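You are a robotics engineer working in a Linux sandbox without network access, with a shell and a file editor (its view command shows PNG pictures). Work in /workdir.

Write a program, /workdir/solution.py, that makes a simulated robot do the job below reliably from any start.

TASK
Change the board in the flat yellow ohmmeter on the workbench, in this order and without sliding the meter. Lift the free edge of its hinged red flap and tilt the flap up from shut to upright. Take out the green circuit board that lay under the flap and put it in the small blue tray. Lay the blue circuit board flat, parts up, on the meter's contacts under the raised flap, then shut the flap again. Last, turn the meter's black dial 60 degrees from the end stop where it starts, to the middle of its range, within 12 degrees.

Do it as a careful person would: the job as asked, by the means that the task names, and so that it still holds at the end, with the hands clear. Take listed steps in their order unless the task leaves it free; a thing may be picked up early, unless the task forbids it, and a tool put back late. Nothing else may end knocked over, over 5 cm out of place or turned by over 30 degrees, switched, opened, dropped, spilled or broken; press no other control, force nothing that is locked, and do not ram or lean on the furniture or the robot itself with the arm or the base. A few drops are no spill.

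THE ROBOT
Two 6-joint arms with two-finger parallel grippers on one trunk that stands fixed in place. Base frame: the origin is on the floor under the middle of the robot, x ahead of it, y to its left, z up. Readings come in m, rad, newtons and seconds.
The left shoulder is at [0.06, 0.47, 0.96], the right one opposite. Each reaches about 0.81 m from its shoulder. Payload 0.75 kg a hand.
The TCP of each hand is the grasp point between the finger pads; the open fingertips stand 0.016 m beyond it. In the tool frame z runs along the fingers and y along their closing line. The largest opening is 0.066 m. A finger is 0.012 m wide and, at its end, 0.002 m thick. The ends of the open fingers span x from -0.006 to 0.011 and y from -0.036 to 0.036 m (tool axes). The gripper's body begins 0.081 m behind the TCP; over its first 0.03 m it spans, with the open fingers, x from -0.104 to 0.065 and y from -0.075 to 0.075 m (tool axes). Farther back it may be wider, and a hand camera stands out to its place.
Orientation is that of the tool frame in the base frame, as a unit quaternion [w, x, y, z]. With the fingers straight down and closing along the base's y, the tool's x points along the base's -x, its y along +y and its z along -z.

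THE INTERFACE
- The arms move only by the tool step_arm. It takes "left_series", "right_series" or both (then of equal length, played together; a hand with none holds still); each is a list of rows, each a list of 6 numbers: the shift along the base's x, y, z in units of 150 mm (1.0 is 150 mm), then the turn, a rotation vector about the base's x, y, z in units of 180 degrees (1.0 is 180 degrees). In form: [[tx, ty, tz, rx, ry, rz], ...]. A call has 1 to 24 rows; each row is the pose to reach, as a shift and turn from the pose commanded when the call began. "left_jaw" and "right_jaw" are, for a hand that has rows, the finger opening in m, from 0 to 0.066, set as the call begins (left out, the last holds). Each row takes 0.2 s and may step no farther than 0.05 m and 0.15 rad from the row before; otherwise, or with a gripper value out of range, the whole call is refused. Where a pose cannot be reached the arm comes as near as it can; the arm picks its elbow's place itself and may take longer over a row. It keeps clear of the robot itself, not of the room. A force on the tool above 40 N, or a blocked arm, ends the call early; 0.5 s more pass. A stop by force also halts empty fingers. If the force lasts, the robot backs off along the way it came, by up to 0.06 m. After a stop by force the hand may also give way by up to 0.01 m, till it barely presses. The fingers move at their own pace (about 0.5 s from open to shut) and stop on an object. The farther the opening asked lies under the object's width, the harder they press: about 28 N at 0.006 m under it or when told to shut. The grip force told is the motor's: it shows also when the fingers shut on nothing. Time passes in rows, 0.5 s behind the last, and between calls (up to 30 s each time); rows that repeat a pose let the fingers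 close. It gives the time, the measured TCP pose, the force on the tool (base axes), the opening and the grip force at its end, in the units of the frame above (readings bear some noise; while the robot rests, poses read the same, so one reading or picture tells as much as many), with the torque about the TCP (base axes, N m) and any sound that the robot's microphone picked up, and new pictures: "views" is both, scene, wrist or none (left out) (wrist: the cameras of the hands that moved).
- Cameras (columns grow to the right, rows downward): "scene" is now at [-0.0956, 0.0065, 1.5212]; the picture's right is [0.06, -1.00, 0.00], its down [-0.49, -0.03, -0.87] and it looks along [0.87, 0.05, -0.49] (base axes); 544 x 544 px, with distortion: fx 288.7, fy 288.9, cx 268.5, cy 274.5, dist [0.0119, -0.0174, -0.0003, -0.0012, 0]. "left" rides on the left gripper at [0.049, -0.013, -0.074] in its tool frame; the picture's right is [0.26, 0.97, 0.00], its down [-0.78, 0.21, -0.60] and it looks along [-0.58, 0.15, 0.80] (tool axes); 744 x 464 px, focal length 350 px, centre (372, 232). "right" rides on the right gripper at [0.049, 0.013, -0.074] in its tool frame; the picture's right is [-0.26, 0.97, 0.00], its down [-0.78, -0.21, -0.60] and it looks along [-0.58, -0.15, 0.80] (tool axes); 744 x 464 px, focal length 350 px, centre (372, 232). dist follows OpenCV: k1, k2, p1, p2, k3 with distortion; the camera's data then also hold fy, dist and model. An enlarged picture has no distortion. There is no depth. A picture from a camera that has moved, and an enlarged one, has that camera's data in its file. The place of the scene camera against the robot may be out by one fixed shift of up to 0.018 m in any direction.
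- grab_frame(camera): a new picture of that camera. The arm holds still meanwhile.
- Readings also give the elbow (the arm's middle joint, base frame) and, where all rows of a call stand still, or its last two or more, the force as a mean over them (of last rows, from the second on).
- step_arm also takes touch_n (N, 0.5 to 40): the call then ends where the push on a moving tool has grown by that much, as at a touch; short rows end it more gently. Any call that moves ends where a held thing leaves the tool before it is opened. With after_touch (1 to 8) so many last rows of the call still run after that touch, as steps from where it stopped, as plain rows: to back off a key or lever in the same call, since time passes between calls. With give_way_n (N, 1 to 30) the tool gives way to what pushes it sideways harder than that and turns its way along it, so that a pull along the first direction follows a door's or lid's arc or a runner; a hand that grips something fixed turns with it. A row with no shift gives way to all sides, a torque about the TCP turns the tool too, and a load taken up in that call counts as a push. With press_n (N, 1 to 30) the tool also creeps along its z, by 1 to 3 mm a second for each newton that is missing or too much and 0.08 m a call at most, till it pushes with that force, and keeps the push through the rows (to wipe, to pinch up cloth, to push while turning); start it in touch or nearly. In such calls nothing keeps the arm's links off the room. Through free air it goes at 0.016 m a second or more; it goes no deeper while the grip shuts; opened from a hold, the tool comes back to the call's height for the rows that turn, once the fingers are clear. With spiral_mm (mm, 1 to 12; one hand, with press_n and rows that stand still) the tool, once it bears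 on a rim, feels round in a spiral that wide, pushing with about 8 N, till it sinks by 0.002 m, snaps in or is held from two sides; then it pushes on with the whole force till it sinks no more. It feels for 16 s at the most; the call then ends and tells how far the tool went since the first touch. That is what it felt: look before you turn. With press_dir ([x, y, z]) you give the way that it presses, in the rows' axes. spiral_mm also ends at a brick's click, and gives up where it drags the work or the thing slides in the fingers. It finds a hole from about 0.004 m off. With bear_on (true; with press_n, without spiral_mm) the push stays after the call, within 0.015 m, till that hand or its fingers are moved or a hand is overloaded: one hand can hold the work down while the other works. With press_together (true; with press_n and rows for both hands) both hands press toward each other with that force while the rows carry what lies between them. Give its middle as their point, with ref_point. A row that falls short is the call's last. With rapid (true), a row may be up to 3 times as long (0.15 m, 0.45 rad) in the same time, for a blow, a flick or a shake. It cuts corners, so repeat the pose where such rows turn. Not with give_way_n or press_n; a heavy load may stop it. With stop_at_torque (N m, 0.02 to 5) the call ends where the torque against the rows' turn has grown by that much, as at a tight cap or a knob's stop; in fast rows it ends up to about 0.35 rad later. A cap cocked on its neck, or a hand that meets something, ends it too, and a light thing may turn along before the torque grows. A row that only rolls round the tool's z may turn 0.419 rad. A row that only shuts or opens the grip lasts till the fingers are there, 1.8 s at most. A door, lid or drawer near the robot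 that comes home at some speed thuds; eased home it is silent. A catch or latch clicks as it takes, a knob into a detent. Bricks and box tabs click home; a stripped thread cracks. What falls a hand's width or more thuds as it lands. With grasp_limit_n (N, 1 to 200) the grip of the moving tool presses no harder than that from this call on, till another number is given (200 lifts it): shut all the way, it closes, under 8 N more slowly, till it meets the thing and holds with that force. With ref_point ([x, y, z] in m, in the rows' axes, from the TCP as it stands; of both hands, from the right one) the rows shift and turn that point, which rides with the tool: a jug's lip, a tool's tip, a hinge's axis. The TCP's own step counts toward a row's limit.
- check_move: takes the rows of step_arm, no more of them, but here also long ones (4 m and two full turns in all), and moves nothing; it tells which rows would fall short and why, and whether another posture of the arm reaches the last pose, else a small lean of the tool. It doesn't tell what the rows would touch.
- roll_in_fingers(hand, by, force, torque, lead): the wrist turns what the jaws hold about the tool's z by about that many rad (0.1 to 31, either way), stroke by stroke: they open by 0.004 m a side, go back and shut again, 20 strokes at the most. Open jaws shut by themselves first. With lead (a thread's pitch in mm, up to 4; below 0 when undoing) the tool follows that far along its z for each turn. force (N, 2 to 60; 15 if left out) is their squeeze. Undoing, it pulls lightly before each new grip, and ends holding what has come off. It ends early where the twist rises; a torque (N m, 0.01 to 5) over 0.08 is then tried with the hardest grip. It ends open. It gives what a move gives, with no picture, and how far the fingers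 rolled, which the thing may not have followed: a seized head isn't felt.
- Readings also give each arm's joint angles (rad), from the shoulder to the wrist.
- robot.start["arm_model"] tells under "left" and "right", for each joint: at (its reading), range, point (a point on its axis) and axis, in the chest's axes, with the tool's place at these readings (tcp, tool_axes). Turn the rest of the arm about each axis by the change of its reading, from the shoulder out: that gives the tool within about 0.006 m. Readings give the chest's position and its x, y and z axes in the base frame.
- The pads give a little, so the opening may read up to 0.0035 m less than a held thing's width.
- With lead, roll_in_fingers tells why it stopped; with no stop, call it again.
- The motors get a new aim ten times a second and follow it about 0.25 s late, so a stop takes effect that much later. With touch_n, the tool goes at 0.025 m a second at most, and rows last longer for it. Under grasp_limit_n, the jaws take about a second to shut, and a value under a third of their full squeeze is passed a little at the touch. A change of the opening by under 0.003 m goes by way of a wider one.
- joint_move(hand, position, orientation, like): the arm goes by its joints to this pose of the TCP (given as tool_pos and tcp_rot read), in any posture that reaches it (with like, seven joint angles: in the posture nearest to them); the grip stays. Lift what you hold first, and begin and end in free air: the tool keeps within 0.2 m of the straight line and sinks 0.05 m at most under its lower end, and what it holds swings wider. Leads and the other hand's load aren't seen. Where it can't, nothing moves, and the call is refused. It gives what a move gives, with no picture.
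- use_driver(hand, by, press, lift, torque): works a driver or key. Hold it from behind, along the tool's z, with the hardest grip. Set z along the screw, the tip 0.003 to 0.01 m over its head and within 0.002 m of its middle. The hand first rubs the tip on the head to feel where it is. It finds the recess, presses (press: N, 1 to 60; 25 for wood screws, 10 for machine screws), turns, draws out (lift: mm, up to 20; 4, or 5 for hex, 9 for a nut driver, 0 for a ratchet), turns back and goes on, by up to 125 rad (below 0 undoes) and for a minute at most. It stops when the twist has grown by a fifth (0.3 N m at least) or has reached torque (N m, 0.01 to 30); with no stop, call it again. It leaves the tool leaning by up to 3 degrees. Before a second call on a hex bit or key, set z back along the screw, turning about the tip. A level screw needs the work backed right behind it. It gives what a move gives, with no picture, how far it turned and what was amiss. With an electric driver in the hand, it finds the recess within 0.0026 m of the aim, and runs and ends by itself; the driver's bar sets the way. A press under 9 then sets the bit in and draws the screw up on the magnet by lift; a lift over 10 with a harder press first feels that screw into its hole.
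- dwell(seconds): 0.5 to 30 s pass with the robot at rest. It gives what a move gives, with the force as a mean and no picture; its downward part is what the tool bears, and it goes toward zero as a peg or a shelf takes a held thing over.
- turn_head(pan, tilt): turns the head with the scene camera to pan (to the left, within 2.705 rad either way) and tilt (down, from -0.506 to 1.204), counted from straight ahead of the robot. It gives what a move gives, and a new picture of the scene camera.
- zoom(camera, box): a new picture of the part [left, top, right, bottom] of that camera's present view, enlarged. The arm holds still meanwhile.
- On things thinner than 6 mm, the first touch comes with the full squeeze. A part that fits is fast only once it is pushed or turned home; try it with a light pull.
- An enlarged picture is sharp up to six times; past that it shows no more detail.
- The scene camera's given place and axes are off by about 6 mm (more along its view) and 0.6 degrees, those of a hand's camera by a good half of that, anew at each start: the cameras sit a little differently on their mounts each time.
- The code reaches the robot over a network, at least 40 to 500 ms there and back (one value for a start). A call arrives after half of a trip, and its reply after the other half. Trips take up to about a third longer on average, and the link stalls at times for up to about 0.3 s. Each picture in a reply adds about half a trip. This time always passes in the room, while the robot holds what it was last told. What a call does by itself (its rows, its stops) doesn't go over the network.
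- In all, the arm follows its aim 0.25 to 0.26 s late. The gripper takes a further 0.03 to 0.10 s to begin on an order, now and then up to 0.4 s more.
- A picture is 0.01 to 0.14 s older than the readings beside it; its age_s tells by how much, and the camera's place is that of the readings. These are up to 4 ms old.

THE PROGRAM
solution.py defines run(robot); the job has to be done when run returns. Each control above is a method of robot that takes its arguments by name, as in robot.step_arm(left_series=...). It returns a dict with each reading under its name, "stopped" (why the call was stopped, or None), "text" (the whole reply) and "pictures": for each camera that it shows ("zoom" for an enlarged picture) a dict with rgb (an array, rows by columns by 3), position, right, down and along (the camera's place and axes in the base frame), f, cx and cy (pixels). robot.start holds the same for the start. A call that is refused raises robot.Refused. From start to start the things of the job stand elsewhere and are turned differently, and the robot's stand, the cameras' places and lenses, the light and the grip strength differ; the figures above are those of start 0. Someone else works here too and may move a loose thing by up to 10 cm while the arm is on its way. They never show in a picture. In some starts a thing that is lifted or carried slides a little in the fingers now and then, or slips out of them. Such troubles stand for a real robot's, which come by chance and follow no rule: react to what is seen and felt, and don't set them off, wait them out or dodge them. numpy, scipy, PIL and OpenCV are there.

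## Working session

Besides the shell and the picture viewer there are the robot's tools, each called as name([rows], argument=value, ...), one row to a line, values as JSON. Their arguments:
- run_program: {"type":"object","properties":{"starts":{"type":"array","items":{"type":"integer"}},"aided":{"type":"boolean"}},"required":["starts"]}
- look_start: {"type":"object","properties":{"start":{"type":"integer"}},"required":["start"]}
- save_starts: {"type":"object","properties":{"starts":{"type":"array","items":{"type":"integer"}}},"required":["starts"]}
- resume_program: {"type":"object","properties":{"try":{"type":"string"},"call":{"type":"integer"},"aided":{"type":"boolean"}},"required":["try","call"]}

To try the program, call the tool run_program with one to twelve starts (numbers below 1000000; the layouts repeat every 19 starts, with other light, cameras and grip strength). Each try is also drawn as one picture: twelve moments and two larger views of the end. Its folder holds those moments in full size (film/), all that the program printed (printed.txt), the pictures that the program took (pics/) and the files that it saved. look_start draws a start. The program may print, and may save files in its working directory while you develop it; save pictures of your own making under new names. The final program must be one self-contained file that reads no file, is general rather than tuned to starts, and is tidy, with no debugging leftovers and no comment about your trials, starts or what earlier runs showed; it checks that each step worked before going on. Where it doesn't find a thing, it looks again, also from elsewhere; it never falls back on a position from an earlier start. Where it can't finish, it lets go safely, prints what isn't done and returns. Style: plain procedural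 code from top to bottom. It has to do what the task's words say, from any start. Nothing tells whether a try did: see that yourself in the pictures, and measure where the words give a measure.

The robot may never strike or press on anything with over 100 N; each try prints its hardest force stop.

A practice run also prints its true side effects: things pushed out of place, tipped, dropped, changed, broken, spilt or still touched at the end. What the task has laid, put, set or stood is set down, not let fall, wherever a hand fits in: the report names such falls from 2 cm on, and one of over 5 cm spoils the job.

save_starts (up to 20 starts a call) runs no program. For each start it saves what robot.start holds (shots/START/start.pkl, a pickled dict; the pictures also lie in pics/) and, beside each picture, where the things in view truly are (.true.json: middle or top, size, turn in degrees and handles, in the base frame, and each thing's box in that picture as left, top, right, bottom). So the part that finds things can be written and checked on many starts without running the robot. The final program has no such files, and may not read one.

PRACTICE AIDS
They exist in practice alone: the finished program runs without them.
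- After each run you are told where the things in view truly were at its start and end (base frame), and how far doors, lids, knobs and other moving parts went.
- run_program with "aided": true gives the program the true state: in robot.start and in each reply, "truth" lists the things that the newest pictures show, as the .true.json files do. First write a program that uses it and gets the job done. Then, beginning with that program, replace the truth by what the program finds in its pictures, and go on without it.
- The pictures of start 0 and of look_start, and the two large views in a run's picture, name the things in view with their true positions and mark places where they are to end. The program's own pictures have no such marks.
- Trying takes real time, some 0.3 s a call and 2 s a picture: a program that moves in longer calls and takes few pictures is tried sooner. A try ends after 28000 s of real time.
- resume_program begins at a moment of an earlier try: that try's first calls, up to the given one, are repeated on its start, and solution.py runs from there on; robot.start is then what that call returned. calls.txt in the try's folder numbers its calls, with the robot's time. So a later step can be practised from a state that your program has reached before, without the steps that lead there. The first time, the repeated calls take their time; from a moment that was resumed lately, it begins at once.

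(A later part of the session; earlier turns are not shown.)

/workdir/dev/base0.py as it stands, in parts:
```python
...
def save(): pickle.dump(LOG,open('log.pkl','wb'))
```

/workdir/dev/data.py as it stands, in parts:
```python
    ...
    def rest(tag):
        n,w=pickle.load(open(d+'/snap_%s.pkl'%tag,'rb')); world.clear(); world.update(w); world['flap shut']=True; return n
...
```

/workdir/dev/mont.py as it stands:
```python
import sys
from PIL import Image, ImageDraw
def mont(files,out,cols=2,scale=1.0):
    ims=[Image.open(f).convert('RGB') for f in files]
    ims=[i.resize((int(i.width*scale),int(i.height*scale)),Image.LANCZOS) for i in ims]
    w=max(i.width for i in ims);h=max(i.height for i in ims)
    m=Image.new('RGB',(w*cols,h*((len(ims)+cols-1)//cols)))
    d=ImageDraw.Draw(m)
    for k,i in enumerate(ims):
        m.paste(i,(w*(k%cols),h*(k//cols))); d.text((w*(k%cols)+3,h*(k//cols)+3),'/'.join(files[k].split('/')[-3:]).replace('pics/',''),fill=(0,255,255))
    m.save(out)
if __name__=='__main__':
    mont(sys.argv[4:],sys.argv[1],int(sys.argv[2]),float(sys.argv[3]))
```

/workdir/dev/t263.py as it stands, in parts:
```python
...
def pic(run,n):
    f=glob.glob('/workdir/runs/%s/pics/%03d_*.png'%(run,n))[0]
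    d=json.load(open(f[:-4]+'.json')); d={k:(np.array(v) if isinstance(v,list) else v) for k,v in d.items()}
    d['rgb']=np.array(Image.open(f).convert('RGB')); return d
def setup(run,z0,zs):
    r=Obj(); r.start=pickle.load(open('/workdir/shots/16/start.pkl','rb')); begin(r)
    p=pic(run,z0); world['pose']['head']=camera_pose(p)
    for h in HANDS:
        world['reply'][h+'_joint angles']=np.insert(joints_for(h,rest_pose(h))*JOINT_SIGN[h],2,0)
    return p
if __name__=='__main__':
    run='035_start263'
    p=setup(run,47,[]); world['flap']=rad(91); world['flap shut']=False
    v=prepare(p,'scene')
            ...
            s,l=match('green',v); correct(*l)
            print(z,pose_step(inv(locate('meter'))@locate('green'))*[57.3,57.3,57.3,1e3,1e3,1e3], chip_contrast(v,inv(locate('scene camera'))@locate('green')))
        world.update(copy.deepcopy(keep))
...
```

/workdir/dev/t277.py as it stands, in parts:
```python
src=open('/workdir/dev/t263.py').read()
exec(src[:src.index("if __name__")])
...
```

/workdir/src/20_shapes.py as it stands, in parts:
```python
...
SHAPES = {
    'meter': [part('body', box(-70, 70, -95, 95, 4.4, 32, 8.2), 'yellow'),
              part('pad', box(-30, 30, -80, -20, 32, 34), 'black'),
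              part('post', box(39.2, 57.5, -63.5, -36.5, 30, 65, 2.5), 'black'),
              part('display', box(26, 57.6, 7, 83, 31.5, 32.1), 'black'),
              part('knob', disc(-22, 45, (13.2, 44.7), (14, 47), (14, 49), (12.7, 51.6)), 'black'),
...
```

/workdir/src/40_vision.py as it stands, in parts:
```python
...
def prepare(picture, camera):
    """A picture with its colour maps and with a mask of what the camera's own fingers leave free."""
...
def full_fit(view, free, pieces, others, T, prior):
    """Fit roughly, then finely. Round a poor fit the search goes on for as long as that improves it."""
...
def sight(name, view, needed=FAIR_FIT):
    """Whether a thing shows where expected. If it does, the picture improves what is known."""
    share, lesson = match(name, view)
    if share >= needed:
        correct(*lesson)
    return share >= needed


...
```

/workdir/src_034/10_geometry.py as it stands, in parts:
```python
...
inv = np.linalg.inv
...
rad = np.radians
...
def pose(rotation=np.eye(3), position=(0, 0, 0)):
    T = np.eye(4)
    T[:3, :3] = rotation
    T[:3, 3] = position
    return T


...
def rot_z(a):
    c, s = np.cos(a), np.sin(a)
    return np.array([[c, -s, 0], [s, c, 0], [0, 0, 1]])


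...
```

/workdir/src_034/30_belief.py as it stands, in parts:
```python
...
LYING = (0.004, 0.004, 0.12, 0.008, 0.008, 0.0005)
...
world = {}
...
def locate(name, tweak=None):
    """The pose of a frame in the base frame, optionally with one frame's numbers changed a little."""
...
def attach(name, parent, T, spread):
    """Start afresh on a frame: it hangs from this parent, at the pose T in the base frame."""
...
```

run_program(starts=[286,287,288,289,290,291,292,293,294,295,296,297])

```text
start 286: the program ran to its end; ended at 324 s after 127 calls; force stops 0; side effects: none; picture: runs/039_start286/film.png
truly, at the start (base frame, m): ohmmeter clamp middle [0.402, 0.518, 0.871], turned to -0.0 degrees (shut 0.0, open 100.0); circuit board middle [0.407, 0.523, 0.84], turned 135.0 degrees; parts tray middle [0.183, 0.733, 0.812], turned 48.0 degrees; circuit board middle [0.579, 0.518, 0.806], turned -72.0 degrees; ohmmeter contacts top [0.407, 0.523, 0.834], turned -45.0 degrees; ohmmeter range dial middle [0.325, 0.575, 0.846], turned to -0.0 degrees (shut 0.0, open 120.0); ohmmeter middle [0.372, 0.559, 0.833], turned -45.0 degrees; battery middle [0.515, 0.39, 0.807], turned -135.0 degrees; pillar drill chuck guard middle [0.495, 0.744, 0.966], turned to 0.0 degrees (shut 0.0, open 120.0); pillar drill quill middle [0.523, 0.778, 1.038], slid to -0.0 (shut 0.0, open 0.06); pillar drill feed lever middle [0.57, 0.749, 1.15], turned to -0.0 degrees (shut 0.0, open 90.0); pillar drill chuck middle [0.523, 0.778, 0.957], turned to 0.0 degrees (shut 0.0, open 360.0); solder wire dispenser middle [0.67, 0.599, 0.806], turned -45.0 degrees
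truly, at the end (base frame, m): ohmmeter clamp middle [0.401, 0.517, 0.871], turned to -0.0 degrees (shut 0.0, open 100.0); circuit board middle [0.18, 0.731, 0.81], turned 42.0 degrees; parts tray middle [0.183, 0.733, 0.812], turned 48.0 degrees; circuit board middle [0.405, 0.522, 0.84], turned -45.0 degrees; ohmmeter range dial middle [0.324, 0.575, 0.846], turned to 59.5 degrees (shut 0.0, open 120.0); ohmmeter middle [0.371, 0.558, 0.833], turned -45.0 degrees; battery middle [0.515, 0.39, 0.807], turned -135.0 degrees
truly, parts that move: ohmmeter clamp turns from 0 (shut) to 100 (open) degrees: -0 at the start, -0 to 91.5 on the way, -0 at the end; ohmmeter range dial turns from 0 (shut) to 120 (open) degrees: -0 at the start, -0 to 59.5 on the way, 59.5 at the end; pillar drill chuck guard turns from 0 (shut) to 120 (open) degrees: 0 at the start, 0 to 0 on the way, 0 at the end; pillar drill quill slides from 0 (shut) to 60 (open) mm: -0 at the start, -0 to -0 on the way, -0 at the end; pillar drill feed lever turns from 0 (shut) to 90 (open) degrees: -0 at the start, -0 to -0 on the way, -0 at the end; pillar drill chuck turns from 0 (shut) to 360 (open) degrees: 0 at the start, 0 to 0 on the way, 0 at the end; workshop bench second drawer slides from 0 (shut) to 330 (open) mm: 0 at the start, 0 to 0 on the way, 0 at the end; disc sander disc turns from 0 (shut) to 360 (open) degrees: -0 at the start, -0 to -0 on the way, -0 at the end
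The board is changed and the dial is set.

start 287: the program ran to its end; ended at 248 s after 108 calls; force stops 0; side effects: none; picture: runs/039_start287/film.png
truly, at the start (base frame, m): ohmmeter clamp middle [0.6, -0.063, 0.871], turned to -0.0 degrees (shut 0.0, open 100.0); circuit board middle [0.608, -0.063, 0.84], turned 90.0 degrees; parts tray middle [0.664, 0.188, 0.812], turned -152.0 degrees; circuit board middle [0.696, -0.166, 0.806], turned -24.0 degrees; ohmmeter contacts top [0.608, -0.063, 0.834], turned -90.0 degrees; ohmmeter range dial middle [0.586, 0.032, 0.846], turned to -0.0 degrees (shut 0.0, open 120.0); hand brush middle [0.615, -0.68, 0.839], turned 93.0 degrees
truly, at the end (base frame, m): ohmmeter clamp middle [0.6, -0.062, 0.871], turned to -0.0 degrees (shut 0.0, open 100.0); circuit board middle [0.667, 0.181, 0.81], turned 118.0 degrees; parts tray middle [0.664, 0.188, 0.812], turned -152.0 degrees; circuit board middle [0.604, -0.065, 0.84], turned -89.0 degrees; ohmmeter contacts top [0.608, -0.062, 0.834], turned -91.0 degrees; ohmmeter range dial middle [0.587, 0.033, 0.846], turned to 60.0 degrees (shut 0.0, open 120.0)
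truly, parts that move: ohmmeter clamp turns from 0 (shut) to 100 (open) degrees: -0 at the start, -0 to 92.7 on the way, -0 at the end; ohmmeter range dial turns from 0 (shut) to 120 (open) degrees: -0 at the start, -0 to 60 on the way, 60 at the end; pillar drill chuck guard turns from 0 (shut) to 120 (open) degrees: 0 at the start, 0 to 0 on the way, 0 at the end; pillar drill chuck turns from 0 (shut) to 360 (open) degrees: 0 at the start, 0 to 0 on the way, 0 at the end; pillar drill quill slides from 0 (shut) to 60 (open) mm: -0 at the start, -0 to -0 on the way, -0 at the end; pillar drill feed lever turns from 0 (shut) to 90 (open) degrees: -0 at the start, -0 to -0 on the way, -0 at the end; disc sander switch turns from 0 (shut) to 50 (open) degrees: -0 at the start, -0 to -0 on the way, -0 at the end; pillar drill switch turns from 0 (shut) to 50 (open) degrees: -0 at the start, -0 to -0 on the way, -0 at the end
The board is changed and the dial is set.

start 288: the program ran to its end; ended at 289 s after 129 calls; force stops 0; side effects: none; picture: runs/039_start288/film.png
truly, at the start (base frame, m): ohmmeter clamp middle [0.6, -0.135, 0.871], turned to -0.0 degrees (shut 0.0, open 100.0); circuit board middle [0.608, -0.135, 0.84], turned 90.0 degrees; parts tray middle [0.624, 0.131, 0.812], turned 136.0 degrees; circuit board middle [0.725, -0.237, 0.806], turned 168.0 degrees; ohmmeter range dial middle [0.586, -0.04, 0.846], turned to -0.0 degrees (shut 0.0, open 120.0); ohmmeter middle [0.608, -0.085, 0.833], turned -90.0 degrees; battery middle [0.59, -0.305, 0.807], turned 180.0 degrees
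truly, at the end (base frame, m): ohmmeter clamp middle [0.599, -0.135, 0.871], turned to -0.0 degrees (shut 0.0, open 100.0); circuit board middle [0.623, 0.132, 0.81], turned 136.0 degrees; parts tray middle [0.624, 0.131, 0.812], turned 136.0 degrees; circuit board middle [0.607, -0.136, 0.84], turned -90.0 degrees; ohmmeter contacts top [0.608, -0.135, 0.834], turned -90.0 degrees; ohmmeter range dial middle [0.585, -0.04, 0.846], turned to 60.9 degrees (shut 0.0, open 120.0)
truly, parts that move: ohmmeter clamp turns from 0 (shut) to 100 (open) degrees: -0 at the start, -0 to 91.9 on the way, -0 at the end; ohmmeter range dial turns from 0 (shut) to 120 (open) degrees: -0 at the start, -0 to 60.9 on the way, 60.9 at the end; pillar drill chuck guard turns from 0 (shut) to 120 (open) degrees: 0 at the start, 0 to 0 on the way, 0 at the end; pillar drill chuck turns from 0 (shut) to 360 (open) degrees: 0 at the start, 0 to 0 on the way, 0 at the end; pillar drill quill slides from 0 (shut) to 60 (open) mm: -0 at the start, -0 to -0 on the way, -0 at the end; disc sander switch turns from 0 (shut) to 50 (open) degrees: -0 at the start, -0 to -0 on the way, -0 at the end; workshop bench second drawer slides from 0 (shut) to 330 (open) mm: 0 at the start, 0 to 0 on the way, 0 at the end; pillar drill feed lever turns from 0 (shut) to 90 (open) degrees: -0 at the start, -0 to -0 on the way, -0 at the end
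The board is changed and the dial is set.

start 289: the program ran to its end; ended at 440 s after 144 calls; force stops 1, the hardest at 40 N; side effects: none; picture: runs/039_start289/film.png
truly, at the start (base frame, m): ohmmeter clamp middle [0.6, -0.04, 0.871], turned to -0.0 degrees (shut 0.0, open 100.0); circuit board middle [0.608, -0.04, 0.84], turned 90.0 degrees; parts tray middle [0.686, 0.218, 0.812], turned 162.0 degrees; circuit board middle [0.7, -0.15, 0.806], turned 83.0 degrees; ohmmeter range dial middle [0.586, 0.055, 0.846], turned to -0.0 degrees (shut 0.0, open 120.0); ohmmeter middle [0.608, 0.01, 0.833], turned -90.0 degrees
truly, at the end (base frame, m): ohmmeter clamp middle [0.599, -0.04, 0.871], turned to -0.0 degrees (shut 0.0, open 100.0); circuit board middle [0.691, 0.206, 0.81], turned -160.0 degrees; parts tray middle [0.685, 0.213, 0.812], turned 164.0 degrees; circuit board middle [0.607, -0.037, 0.84], turned 91.0 degrees; ohmmeter contacts top [0.608, -0.04, 0.834], turned -89.0 degrees; ohmmeter range dial middle [0.584, 0.055, 0.846], turned to 60.7 degrees (shut 0.0, open 120.0); hand brush middle [0.615, -0.53, 0.839], turned 93.0 degrees
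truly, parts that move: ohmmeter clamp turns from 0 (shut) to 100 (open) degrees: -0 at the start, -0 to 92 on the way, -0 at the end; ohmmeter range dial turns from 0 (shut) to 120 (open) degrees: -0 at the start, -0 to 60.7 on the way, 60.7 at the end; pillar drill chuck guard turns from 0 (shut) to 120 (open) degrees: 0 at the start, 0 to 0 on the way, 0 at the end; pillar drill chuck turns from 0 (shut) to 360 (open) degrees: 0 at the start, 0 to 0 on the way, 0 at the end; pillar drill quill slides from 0 (shut) to 60 (open) mm: -0 at the start, -0 to -0 on the way, -0 at the end; pillar drill feed lever turns from 0 (shut) to 90 (open) degrees: -0 at the start, -0 to -0 on the way, -0 at the end; soldering station temperature dial turns from 0 (shut) to 180 (open) degrees: 0 at the start, 0 to 0 on the way, 0 at the end; workshop bench third drawer slides from 0 (shut) to 330 (open) mm: 0 at the start, 0 to 0 on the way, 0 at the end
Trouble: the tray cannot be found.
The board is changed and the dial is set.

start 290: the program ran to its end; ended at 262 s after 112 calls; force stops 0; side effects: none; picture: runs/039_start290/film.png
truly, at the start (base frame, m): ohmmeter clamp middle [0.6, -0.074, 0.871], turned to -0.0 degrees (shut 0.0, open 100.0); circuit board middle [0.608, -0.074, 0.84], turned 90.0 degrees; parts tray middle [0.646, 0.19, 0.812], turned -76.0 degrees; circuit board middle [0.698, -0.229, 0.806], turned 12.0 degrees; ohmmeter range dial middle [0.586, 0.021, 0.846], turned to -0.0 degrees (shut 0.0, open 120.0); ohmmeter middle [0.608, -0.024, 0.833], turned -90.0 degrees; battery middle [0.59, -0.244, 0.807], turned 180.0 degrees
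truly, at the end (base frame, m): ohmmeter clamp middle [0.599, -0.067, 0.871], turned to -0.0 degrees (shut 0.0, open 100.0); circuit board middle [0.655, 0.191, 0.81], turned -166.0 degrees; parts tray middle [0.646, 0.19, 0.812], turned -76.0 degrees; circuit board middle [0.607, -0.068, 0.84], turned 90.0 degrees; ohmmeter contacts top [0.607, -0.067, 0.834], turned -91.0 degrees; ohmmeter range dial middle [0.587, 0.028, 0.846], turned to 59.7 degrees (shut 0.0, open 120.0); hand brush middle [0.615, -0.68, 0.839], turned 93.0 degrees
truly, parts that move: ohmmeter clamp turns from 0 (shut) to 100 (open) degrees: -0 at the start, -0 to 91.5 on the way, -0 at the end; ohmmeter range dial turns from 0 (shut) to 120 (open) degrees: -0 at the start, -0 to 59.7 on the way, 59.7 at the end; pillar drill chuck guard turns from 0 (shut) to 120 (open) degrees: 0 at the start, 0 to 0 on the way, 0 at the end; pillar drill switch turns from 0 (shut) to 50 (open) degrees: -0 at the start, -0 to -0 on the way, -0 at the end; pillar drill chuck turns from 0 (shut) to 360 (open) degrees: 0 at the start, 0 to 0 on the way, 0 at the end; pillar drill quill slides from 0 (shut) to 60 (open) mm: -0 at the start, -0 to -0 on the way, -0 at the end; pillar drill feed lever turns from 0 (shut) to 90 (open) degrees: -0 at the start, -0 to -0 on the way, -0 at the end; workshop bench third drawer slides from 0 (shut) to 330 (open) mm: 0 at the start, 0 to 0 on the way, 0 at the end
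The board is changed and the dial is set.

start 291: the program ran to its end; ended at 297 s after 109 calls; force stops 0; side effects: none; picture: runs/039_start291/film.png
truly, at the start (base frame, m): ohmmeter clamp middle [0.6, -0.111, 0.871], turned to -0.0 degrees (shut 0.0, open 100.0); circuit board middle [0.608, -0.111, 0.84], turned 90.0 degrees; parts tray middle [0.659, 0.231, 0.812], turned 52.0 degrees; circuit board middle [0.686, -0.233, 0.806], turned -115.0 degrees; ohmmeter range dial middle [0.586, -0.016, 0.846], turned to -0.0 degrees (shut 0.0, open 120.0); battery middle [0.59, -0.281, 0.807], turned 180.0 degrees; ohmmeter middle [0.608, -0.061, 0.833], turned -90.0 degrees
truly, at the end (base frame, m): ohmmeter clamp middle [0.6, -0.111, 0.871], turned to -0.0 degrees (shut 0.0, open 100.0); circuit board middle [0.659, 0.228, 0.81], turned 142.0 degrees; parts tray middle [0.659, 0.231, 0.812], turned 52.0 degrees; circuit board middle [0.606, -0.114, 0.84], turned -90.0 degrees; ohmmeter contacts top [0.608, -0.111, 0.834], turned -90.0 degrees; ohmmeter range dial middle [0.587, -0.016, 0.846], turned to 60.1 degrees (shut 0.0, open 120.0)
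truly, parts that move: ohmmeter clamp turns from 0 (shut) to 100 (open) degrees: -0 at the start, -0 to 93.2 on the way, -0 at the end; ohmmeter range dial turns from 0 (shut) to 120 (open) degrees: -0 at the start, -0 to 60.1 on the way, 60.1 at the end; pillar drill chuck guard turns from 0 (shut) to 120 (open) degrees: 0 at the start, 0 to 0 on the way, 0 at the end; pillar drill chuck turns from 0 (shut) to 360 (open) degrees: 0 at the start, 0 to 0 on the way, 0 at the end; pillar drill quill slides from 0 (shut) to 60 (open) mm: -0 at the start, -0 to -0 on the way, -0 at the end; pillar drill feed lever turns from 0 (shut) to 90 (open) degrees: -0 at the start, -0 to -0 on the way, -0 at the end; pillar drill switch turns from 0 (shut) to 50 (open) degrees: -0 at the start, -0 to -0 on the way, -0 at the end; workshop bench third drawer slides from 0 (shut) to 330 (open) mm: 0 at the start, 0 to 0 on the way, 0 at the end
The board is changed and the dial is set.

start 292: the program ran to its end; ended at 277 s after 109 calls; force stops 0; side effects: none; picture: runs/039_start292/film.png
truly, at the start (base frame, m): ohmmeter clamp middle [0.6, -0.045, 0.871], turned to -0.0 degrees (shut 0.0, open 100.0); circuit board middle [0.608, -0.045, 0.84], turned 90.0 degrees; parts tray middle [0.588, 0.208, 0.812], turned 90.0 degrees; circuit board middle [0.579, -0.165, 0.806], turned 3.0 degrees; ohmmeter range dial middle [0.586, 0.05, 0.846], turned to -0.0 degrees (shut 0.0, open 120.0); battery middle [0.59, -0.215, 0.807], turned 180.0 degrees; ohmmeter middle [0.608, 0.005, 0.833], turned -90.0 degrees
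truly, at the end (base frame, m): ohmmeter clamp middle [0.6, -0.044, 0.871], turned to -0.0 degrees (shut 0.0, open 100.0); circuit board middle [0.597, 0.208, 0.81], turned -179.0 degrees; parts tray middle [0.588, 0.208, 0.812], turned 90.0 degrees; circuit board middle [0.609, -0.046, 0.84], turned 86.0 degrees; ohmmeter contacts top [0.608, -0.044, 0.834], turned -90.0 degrees; ohmmeter range dial middle [0.585, 0.05, 0.846], turned to 60.2 degrees (shut 0.0, open 120.0); hand brush middle [0.615, -0.68, 0.839], turned 93.0 degrees
truly, parts that move: ohmmeter clamp turns from 0 (shut) to 100 (open) degrees: -0 at the start, -0 to 91.6 on the way, -0 at the end; ohmmeter range dial turns from 0 (shut) to 120 (open) degrees: -0 at the start, -0 to 60.2 on the way, 60.2 at the end; pillar drill chuck guard turns from 0 (shut) to 120 (open) degrees: 0 at the start, 0 to 0 on the way, 0 at the end; pillar drill chuck turns from 0 (shut) to 360 (open) degrees: 0 at the start, 0 to 0 on the way, 0 at the end; pillar drill quill slides from 0 (shut) to 60 (open) mm: -0 at the start, -0 to -0 on the way, -0 at the end; disc sander switch turns from 0 (shut) to 50 (open) degrees: -0 at the start, -0 to -0 on the way, -0 at the end; pillar drill feed lever turns from 0 (shut) to 90 (open) degrees: -0 at the start, -0 to -0 on the way, -0 at the end; workshop bench second drawer slides from 0 (shut) to 330 (open) mm: 0 at the start, 0 to 0 on the way, 0 at the end
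The board is changed and the dial is set.

start 293: the program ran to its end; ended at 301 s after 132 calls; force stops 0; side effects: none; picture: runs/039_start293/film.png
truly, at the start (base frame, m): ohmmeter clamp middle [0.637, -0.16, 0.871], turned to -0.0 degrees (shut 0.0, open 100.0); circuit board middle [0.645, -0.16, 0.84], turned 90.0 degrees; parts tray middle [0.614, 0.212, 0.812], turned 24.0 degrees; circuit board middle [0.592, -0.279, 0.806], turned 173.0 degrees; ohmmeter range dial middle [0.623, -0.065, 0.846], turned to -0.0 degrees (shut 0.0, open 120.0); battery middle [0.628, -0.33, 0.807], turned 180.0 degrees; ohmmeter middle [0.645, -0.11, 0.833], turned -90.0 degrees
truly, at the end (base frame, m): ohmmeter clamp middle [0.637, -0.161, 0.871], turned to -0.0 degrees (shut 0.0, open 100.0); circuit board middle [0.616, 0.202, 0.81], turned 115.0 degrees; parts tray middle [0.613, 0.212, 0.812], turned 24.0 degrees; circuit board middle [0.646, -0.158, 0.84], turned 89.0 degrees; ohmmeter range dial middle [0.623, -0.066, 0.846], turned to 61.1 degrees (shut 0.0, open 120.0); hand brush middle [0.615, -0.68, 0.839], turned 93.0 degrees
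truly, parts that move: ohmmeter clamp turns from 0 (shut) to 100 (open) degrees: -0 at the start, -0 to 92.5 on the way, -0 at the end; ohmmeter range dial turns from 0 (shut) to 120 (open) degrees: -0 at the start, -0 to 61.1 on the way, 61.1 at the end; pillar drill chuck guard turns from 0 (shut) to 120 (open) degrees: 0 at the start, 0 to 0 on the way, 0 at the end; pillar drill chuck turns from 0 (shut) to 360 (open) degrees: 0 at the start, 0 to 0 on the way, 0 at the end; pillar drill quill slides from 0 (shut) to 60 (open) mm: -0 at the start, -0 to -0 on the way, -0 at the end; pillar drill feed lever turns from 0 (shut) to 90 (open) degrees: -0 at the start, -0 to -0 on the way, -0 at the end; soldering station temperature dial turns from 0 (shut) to 180 (open) degrees: 0 at the start, 0 to 0 on the way, 0 at the end; workshop bench third drawer slides from 0 (shut) to 330 (open) mm: 0 at the start, 0 to 0 on the way, 0 at the end
The board is changed and the dial is set.

start 294: the program ran to its end; ended at 298 s after 135 calls; force stops 0; side effects: none; picture: runs/039_start294/film.png
truly, at the start (base frame, m): ohmmeter clamp middle [0.6, -0.142, 0.871], turned to -0.0 degrees (shut 0.0, open 100.0); circuit board middle [0.608, -0.142, 0.84], turned 90.0 degrees; parts tray middle [0.6, 0.095, 0.812], turned -171.0 degrees; circuit board middle [0.61, -0.243, 0.806], turned 118.0 degrees; ohmmeter range dial middle [0.586, -0.047, 0.846], turned to -0.0 degrees (shut 0.0, open 120.0); battery middle [0.59, -0.312, 0.807], turned 180.0 degrees; ohmmeter middle [0.608, -0.092, 0.833], turned -90.0 degrees
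truly, at the end (base frame, m): ohmmeter clamp middle [0.599, -0.144, 0.871], turned to -0.0 degrees (shut 0.0, open 100.0); circuit board middle [0.6, 0.089, 0.81], turned 98.0 degrees; parts tray middle [0.6, 0.095, 0.812], turned -171.0 degrees; circuit board middle [0.604, -0.142, 0.84], turned 91.0 degrees; ohmmeter range dial middle [0.583, -0.049, 0.846], turned to 60.7 degrees (shut 0.0, open 120.0); hand brush middle [0.615, -0.63, 0.839], turned 93.0 degrees
truly, parts that move: ohmmeter clamp turns from 0 (shut) to 100 (open) degrees: -0 at the start, -0 to 93.4 on the way, -0 at the end; ohmmeter range dial turns from 0 (shut) to 120 (open) degrees: -0 at the start, -0 to 60.7 on the way, 60.7 at the end; pillar drill chuck guard turns from 0 (shut) to 120 (open) degrees: 0 at the start, 0 to 0 on the way, 0 at the end; pillar drill chuck turns from 0 (shut) to 360 (open) degrees: 0 at the start, 0 to 0 on the way, 0 at the end; pillar drill quill slides from 0 (shut) to 60 (open) mm: -0 at the start, -0 to -0 on the way, -0 at the end; pillar drill feed lever turns from 0 (shut) to 90 (open) degrees: -0 at the start, -0 to -0 on the way, -0 at the end; workshop bench third drawer slides from 0 (shut) to 330 (open) mm: 0 at the start, 0 to 0 on the way, 0 at the end; soldering station temperature dial turns from 0 (shut) to 180 (open) degrees: 0 at the start, 0 to 0 on the way, 0 at the end
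The board is changed and the dial is set.

start 295: the program ran to its end; ended at 265 s after 109 calls; force stops 0; side effects: none; picture: runs/039_start295/film.png
truly, at the start (base frame, m): ohmmeter clamp middle [0.6, -0.105, 0.871], turned to -0.0 degrees (shut 0.0, open 100.0); circuit board middle [0.608, -0.105, 0.84], turned 90.0 degrees; parts tray middle [0.641, 0.141, 0.812], turned -93.0 degrees; circuit board middle [0.664, -0.273, 0.806], turned 104.0 degrees; ohmmeter range dial middle [0.586, -0.01, 0.846], turned to -0.0 degrees (shut 0.0, open 120.0); battery middle [0.59, -0.275, 0.807], turned -180.0 degrees; ohmmeter middle [0.608, -0.055, 0.833], turned -90.0 degrees
truly, at the end (base frame, m): ohmmeter clamp middle [0.6, -0.104, 0.871], turned to -0.0 degrees (shut 0.0, open 100.0); circuit board middle [0.647, 0.137, 0.81], turned 177.0 degrees; parts tray middle [0.641, 0.138, 0.812], turned -93.0 degrees; circuit board middle [0.609, -0.104, 0.84], turned 89.0 degrees; ohmmeter contacts top [0.608, -0.104, 0.834], turned -90.0 degrees; ohmmeter range dial middle [0.586, -0.009, 0.846], turned to 60.1 degrees (shut 0.0, open 120.0); hand brush middle [0.615, -0.68, 0.839], turned 93.0 degrees
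truly, parts that move: ohmmeter clamp turns from 0 (shut) to 100 (open) degrees: -0 at the start, -0 to 91.3 on the way, -0 at the end; ohmmeter range dial turns from 0 (shut) to 120 (open) degrees: -0 at the start, -0 to 60.1 on the way, 60.1 at the end; pillar drill chuck guard turns from 0 (shut) to 120 (open) degrees: 0 at the start, 0 to 0 on the way, 0 at the end; pillar drill chuck turns from 0 (shut) to 360 (open) degrees: 0 at the start, 0 to 0 on the way, 0 at the end; pillar drill quill slides from 0 (shut) to 60 (open) mm: -0 at the start, -0 to -0 on the way, -0 at the end; pillar drill feed lever turns from 0 (shut) to 90 (open) degrees: -0 at the start, -0 to -0 on the way, -0 at the end; pillar drill switch turns from 0 (shut) to 50 (open) degrees: -0 at the start, -0 to -0 on the way, -0 at the end; workshop bench third drawer slides from 0 (shut) to 330 (open) mm: 0 at the start, 0 to 0 on the way, 0 at the end
The board is changed and the dial is set.

start 296: the program ran to its end; ended at 285 s after 112 calls; force stops 0; side effects: none; picture: runs/039_start296/film.png
truly, at the start (base frame, m): ohmmeter clamp middle [0.6, -0.105, 0.871], turned to -0.0 degrees (shut 0.0, open 100.0); circuit board middle [0.608, -0.105, 0.84], turned 90.0 degrees; parts tray middle [0.604, 0.2, 0.812], turned 59.0 degrees; circuit board middle [0.675, -0.249, 0.806], turned 108.0 degrees; ohmmeter range dial middle [0.586, -0.01, 0.846], turned to -0.0 degrees (shut 0.0, open 120.0); battery middle [0.59, -0.275, 0.807], turned 180.0 degrees; ohmmeter middle [0.608, -0.055, 0.833], turned -90.0 degrees
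truly, at the end (base frame, m): ohmmeter clamp middle [0.599, -0.105, 0.871], turned to -0.0 degrees (shut 0.0, open 100.0); circuit board middle [0.613, 0.193, 0.81], turned 151.0 degrees; parts tray middle [0.603, 0.196, 0.812], turned 59.0 degrees; circuit board middle [0.61, -0.107, 0.84], turned 88.0 degrees; ohmmeter contacts top [0.608, -0.105, 0.834], turned -90.0 degrees; ohmmeter range dial middle [0.585, -0.01, 0.846], turned to 60.7 degrees (shut 0.0, open 120.0); hand brush middle [0.615, -0.68, 0.839], turned 93.0 degrees
truly, parts that move: ohmmeter clamp turns from 0 (shut) to 100 (open) degrees: -0 at the start, -0 to 91.9 on the way, -0 at the end; ohmmeter range dial turns from 0 (shut) to 120 (open) degrees: -0 at the start, -0 to 60.7 on the way, 60.7 at the end; pillar drill chuck guard turns from 0 (shut) to 120 (open) degrees: 0 at the start, 0 to 0 on the way, 0 at the end; pillar drill chuck turns from 0 (shut) to 360 (open) degrees: 0 at the start, 0 to 0 on the way, 0 at the end; pillar drill quill slides from 0 (shut) to 60 (open) mm: -0 at the start, -0 to -0 on the way, -0 at the end; pillar drill feed lever turns from 0 (shut) to 90 (open) degrees: -0 at the start, -0 to -0 on the way, -0 at the end; soldering station temperature dial turns from 0 (shut) to 180 (open) degrees: 0 at the start, 0 to 0 on the way, 0 at the end; workshop bench third drawer slides from 0 (shut) to 330 (open) mm: 0 at the start, 0 to 0 on the way, 0 at the end
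The board is changed and the dial is set.

start 297: the program ran to its end; ended at 262 s after 125 calls; force stops 0; side effects: none; picture: runs/039_start297/film.png
truly, at the start (base frame, m): ohmmeter clamp middle [0.627, -0.16, 0.871], turned to -0.0 degrees (shut 0.0, open 100.0); circuit board middle [0.635, -0.16, 0.84], turned 90.0 degrees; parts tray middle [0.612, 0.22, 0.812], turned -177.0 degrees; circuit board middle [0.696, -0.276, 0.806], turned 103.0 degrees; ohmmeter range dial middle [0.613, -0.065, 0.846], turned to -0.0 degrees (shut 0.0, open 120.0); battery middle [0.617, -0.33, 0.807], turned 180.0 degrees; ohmmeter middle [0.635, -0.11, 0.833], turned -90.0 degrees
truly, at the end (base frame, m): ohmmeter clamp middle [0.627, -0.158, 0.871], turned to -0.0 degrees (shut 0.0, open 100.0); circuit board middle [0.614, 0.215, 0.81], turned 91.0 degrees; parts tray middle [0.612, 0.22, 0.812], turned -177.0 degrees; circuit board middle [0.634, -0.159, 0.84], turned 90.0 degrees; ohmmeter contacts top [0.635, -0.159, 0.834], turned -91.0 degrees; ohmmeter range dial middle [0.614, -0.063, 0.846], turned to 59.4 degrees (shut 0.0, open 120.0); hand brush middle [0.615, -0.68, 0.839], turned 93.0 degrees
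truly, parts that move: ohmmeter clamp turns from 0 (shut) to 100 (open) degrees: -0 at the start, -0 to 90 on the way, -0 at the end; ohmmeter range dial turns from 0 (shut) to 120 (open) degrees: -0 at the start, -0 to 59.4 on the way, 59.4 at the end; pillar drill chuck guard turns from 0 (shut) to 120 (open) degrees: 0 at the start, 0 to 0 on the way, 0 at the end; pillar drill chuck turns from 0 (shut) to 360 (open) degrees: 0 at the start, 0 to 0 on the way, 0 at the end; pillar drill quill slides from 0 (shut) to 60 (open) mm: -0 at the start, -0 to -0 on the way, -0 at the end; pillar drill feed lever turns from 0 (shut) to 90 (open) degrees: -0 at the start, -0 to -0 on the way, -0 at the end; soldering station temperature dial turns from 0 (shut) to 180 (open) degrees: 0 at the start, 0 to 0 on the way, 0 at the end; workshop bench third drawer slides from 0 (shut) to 330 (open) mm: 0 at the start, 0 to 0 on the way, 0 at the end
The board is changed and the dial is set.
```

```bash
cd /workdir; cmp solution.py dev/final_038.py && echo same; ls runs/039_start290/pics | grep png | tr '\n' ' '; echo; ls runs/039_start289/pics | grep png | tr '\n' ' '; grep -B2 -A2 joint_move runs/039_start289/calls.txt | tail -5
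```

```text
same
000_left.png 000_right.png 000_scene.png 001_scene.png 004_scene.png 005_zoom.png 006_scene.png 007_zoom.png 008_scene.png 009_zoom.png 010_zoom.png 011_scene.png 012_zoom.png 015_left.png 019_right.png 021_zoom.png 024_right.png 026_right.png 036_zoom.png 040_right.png 043_right.png 048_right.png 051_right.png 054_right.png 055_left.png 057_left.png 064_left.png 068_left.png 069_left.png 075_left.png 079_right.png 081_right.png 086_right.png 090_right.png 091_right.png 097_right.png 098_zoom.png 102_right.png 104_right.png 113_zoom.png 115_zoom.png 118_left.png 120_left.png 133_zoom.png 134_zoom.png 135_zoom.png 136_zoom.png 137_zoom.png 138_zoom.png 
000_left.png 000_right.png 000_scene.png 001_scene.png 004_scene.png 005_zoom.png 006_scene.png 007_zoom.png 008_scene.png 009_zoom.png 010_zoom.png 011_scene.png 012_zoom.png 015_left.png 019_right.png 021_zoom.png 024_right.png 026_right.png 036_zoom.png 042_left.png 045_left.png 050_left.png 055_left.png 059_left.png 060_zoom.png 062_left.png 063_zoom.png 064_zoom.png 065_scene.png 066_zoom.png 067_zoom.png 068_zoom.png 070_zoom.png 071_left.png 076_left.png 077_left.png 083_left.png 088_zoom.png 091_left.png 094_left.png 098_left.png 102_left.png 103_zoom.png 105_left.png 106_zoom.png 111_left.png 112_zoom.png 113_zoom.png 114_zoom.png 117_scene.png 118_zoom.png 119_zoom.png 121_right.png 123_right.png 128_right.png 130_right.png 131_right.png 137_right.png 138_zoom.png 141_right.png 144_right.png 151_zoom.png 154_zoom.png 156_left.png 158_left.png 166_zoom.png 167_zoom.png 168_zoom.png 169_zoom.png 170_zoom.png 171_zoom.png 39 96.3 s step_arm
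40 103.1 s step_arm
41 104.2 s joint_move
42 105.8 s step_arm
43 106.9 s step_arm
```

```bash
cd /workdir && cat > dev/slide.py <<'E'
"""Where the meter shows in each scene zoom of a try, against the first one after the head came to rest."""
src=open('/workdir/dev/t263.py').read()
exec(src[:src.index("if __name__")])
import os,copy
trace=lambda *a: None
run=sys.argv[1]; x,y=map(float,sys.argv[2:4])
ns=[int(os.path.basename(f)[:3]) for f in sorted(glob.glob('/workdir/runs/%s/pics/*_zoom.png'%run))]
last=pic(run,ns[-1]); ns=[n for n in ns if np.allclose(pic(run,n)['along'],last['along'],atol=1e-3)]
setup(run,ns[0],[]); world['flap shut']=False; world['flap']=rad(92)
attach('meter','bench',pose(rot_z(0),(x,y,0.8)),np.array(LYING))
v=prepare(pic(run,ns[0]),'scene'); sight('meter',v,0.4); sight('meter',v,0.4)
T0=inv(locate('scene camera'))@locate('meter'); prior=np.diag(np.square([1e-4,1e-4,0.03,0.005,0.005,1e-5]))
for n in ns:
    v=prepare(pic(run,n),'scene')
    s,step,_=full_fit(v,v['free'],SHAPES['meter'],[],T0,prior)
    print(n,'%.2f'%s,step[2:5]*[57.3,1e3,1e3])
E
python3 dev/slide.py 039_start290 0.608 -0.024
```

```text
7 0.67 [ 0. -0. -0.]
9 0.45 [ 0.1  0.1 -0.1]
10 0.82 [0.  0.1 0.1]
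12 0.44 [ 0.1 -0.  -0.1]
21 0.61 [ 0.  -0.1 -0.1]
36 0.73 [0.  0.3 0.5]
98 0.71 [0.1 0.2 0.5]
113 0.66 [0.1 0.4 0.5]
115 0.66 [0.1 0.2 0.5]
133 0.61 [-1.1 -0.5  6.6]
134 0.66 [-1.1 -0.3  6.6]
135 0.66 [-1.1 -0.3  6.6]
136 0.81 [-1.1 -0.3  6.6]
137 0.82 [-1.1 -0.5  6.4]
138 0.63 [-1.1 -0.4  6.6]
```

```bash
cd /workdir/runs/039_start290 && tail -24 calls.txt | tr '\n' ';'; cd pics; python3 /workdir/dev/mont.py /tmp/m.png 2 0.9 118_left.png 120_left.png 115_zoom.png 133_zoom.png; cat 118_left.json 120_left.json; ls ../film
```

```text
89 216.8 s step_arm;90 217.0 s zoom;91 222.3 s step_arm;92 222.5 s zoom;93 229.6 s step_arm;94 230.5 s step_arm;95 233.0 s step_arm;96 233.9 s step_arm;97 236.4 s step_arm;98 237.7 s step_arm;99 239.4 s step_arm;100 240.8 s step_arm;101 242.8 s step_arm;102 244.5 s step_arm;103 249.6 s step_arm;104 251.3 s step_arm;105 253.2 s step_arm;106 258.4 s step_arm;107 258.7 s zoom;108 259.2 s zoom;109 259.7 s zoom;110 260.3 s zoom;111 260.7 s zoom;112 261.3 s zoom;{"position": [0.4514, 0.0173, 0.9072], "right": [0.0378, 0.9835, -0.1769], "down": [0.1303, 0.1707, 0.9767], "along": [0.9908, -0.0599, -0.1217], "f": 350.2, "cx": 372.0, "cy": 232.0, "age_s": 0.089}{"position": [0.4774, 0.0191, 0.8925], "right": [0.0433, 0.9829, -0.179], "down": [0.1301, 0.1721, 0.9765], "along": [0.9905, -0.0655, -0.1205], "f": 350.2, "cx": 372.0, "cy": 232.0, "age_s": 0.1}00_0s.png
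01_10s.png
02_19s.png
03_39s.png
04_57s.png
05_88s.png
06_104s.png
07_129s.png
08_158s.png
09_192s.png
10_230s.png
11_262s.png
```

View /tmp/m.png

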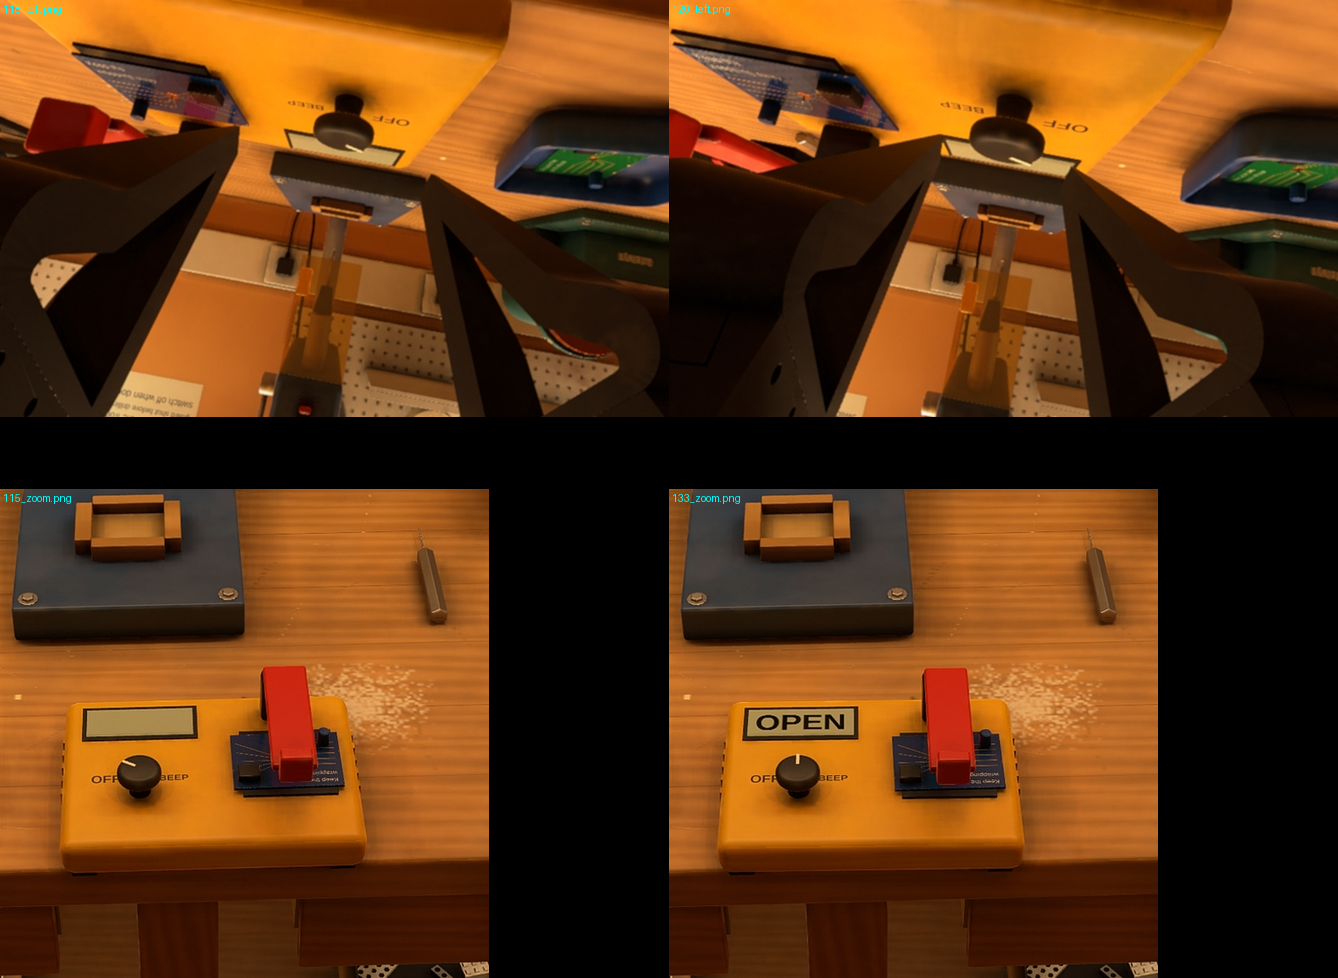

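```bash
cd /workdir && python3 - <<'E'
import glob,os
from PIL import Image,ImageDraw
runs=sorted(glob.glob('runs/03[4579]_start*'),key=lambda r:(int(r.split('start')[1])%19,r))
W,H=200,130
m=Image.new('RGB',(W*8,H*6)); d=ImageDraw.Draw(m)
for i,r in enumerate(runs[:48]):
    z=sorted(glob.glob(r+'/pics/*_zoom.png'))[-4]
    m.paste(Image.open(z).convert('RGB').crop((40,180,440,440)).resize((W,H),Image.LANCZOS),(W*(i%8),H*(i//8)))
    s=int(r.split('start')[1]); d.text((W*(i%8)+2,H*(i//8)+2),'%d L%d'%(s,s%19),fill=(0,255,255))
m.save('/tmp/d.png')
E
cd runs/039_start289/pics; python3 /workdir/dev/mont.py /tmp/m.png 4 0.5 050_left.png 055_left.png 059_left.png 060_zoom.png 062_left.png 066_zoom.png 070_zoom.png 076_left.png 088_zoom.png 102_left.png 111_left.png 118_zoom.png
```

```text
(no output)
```

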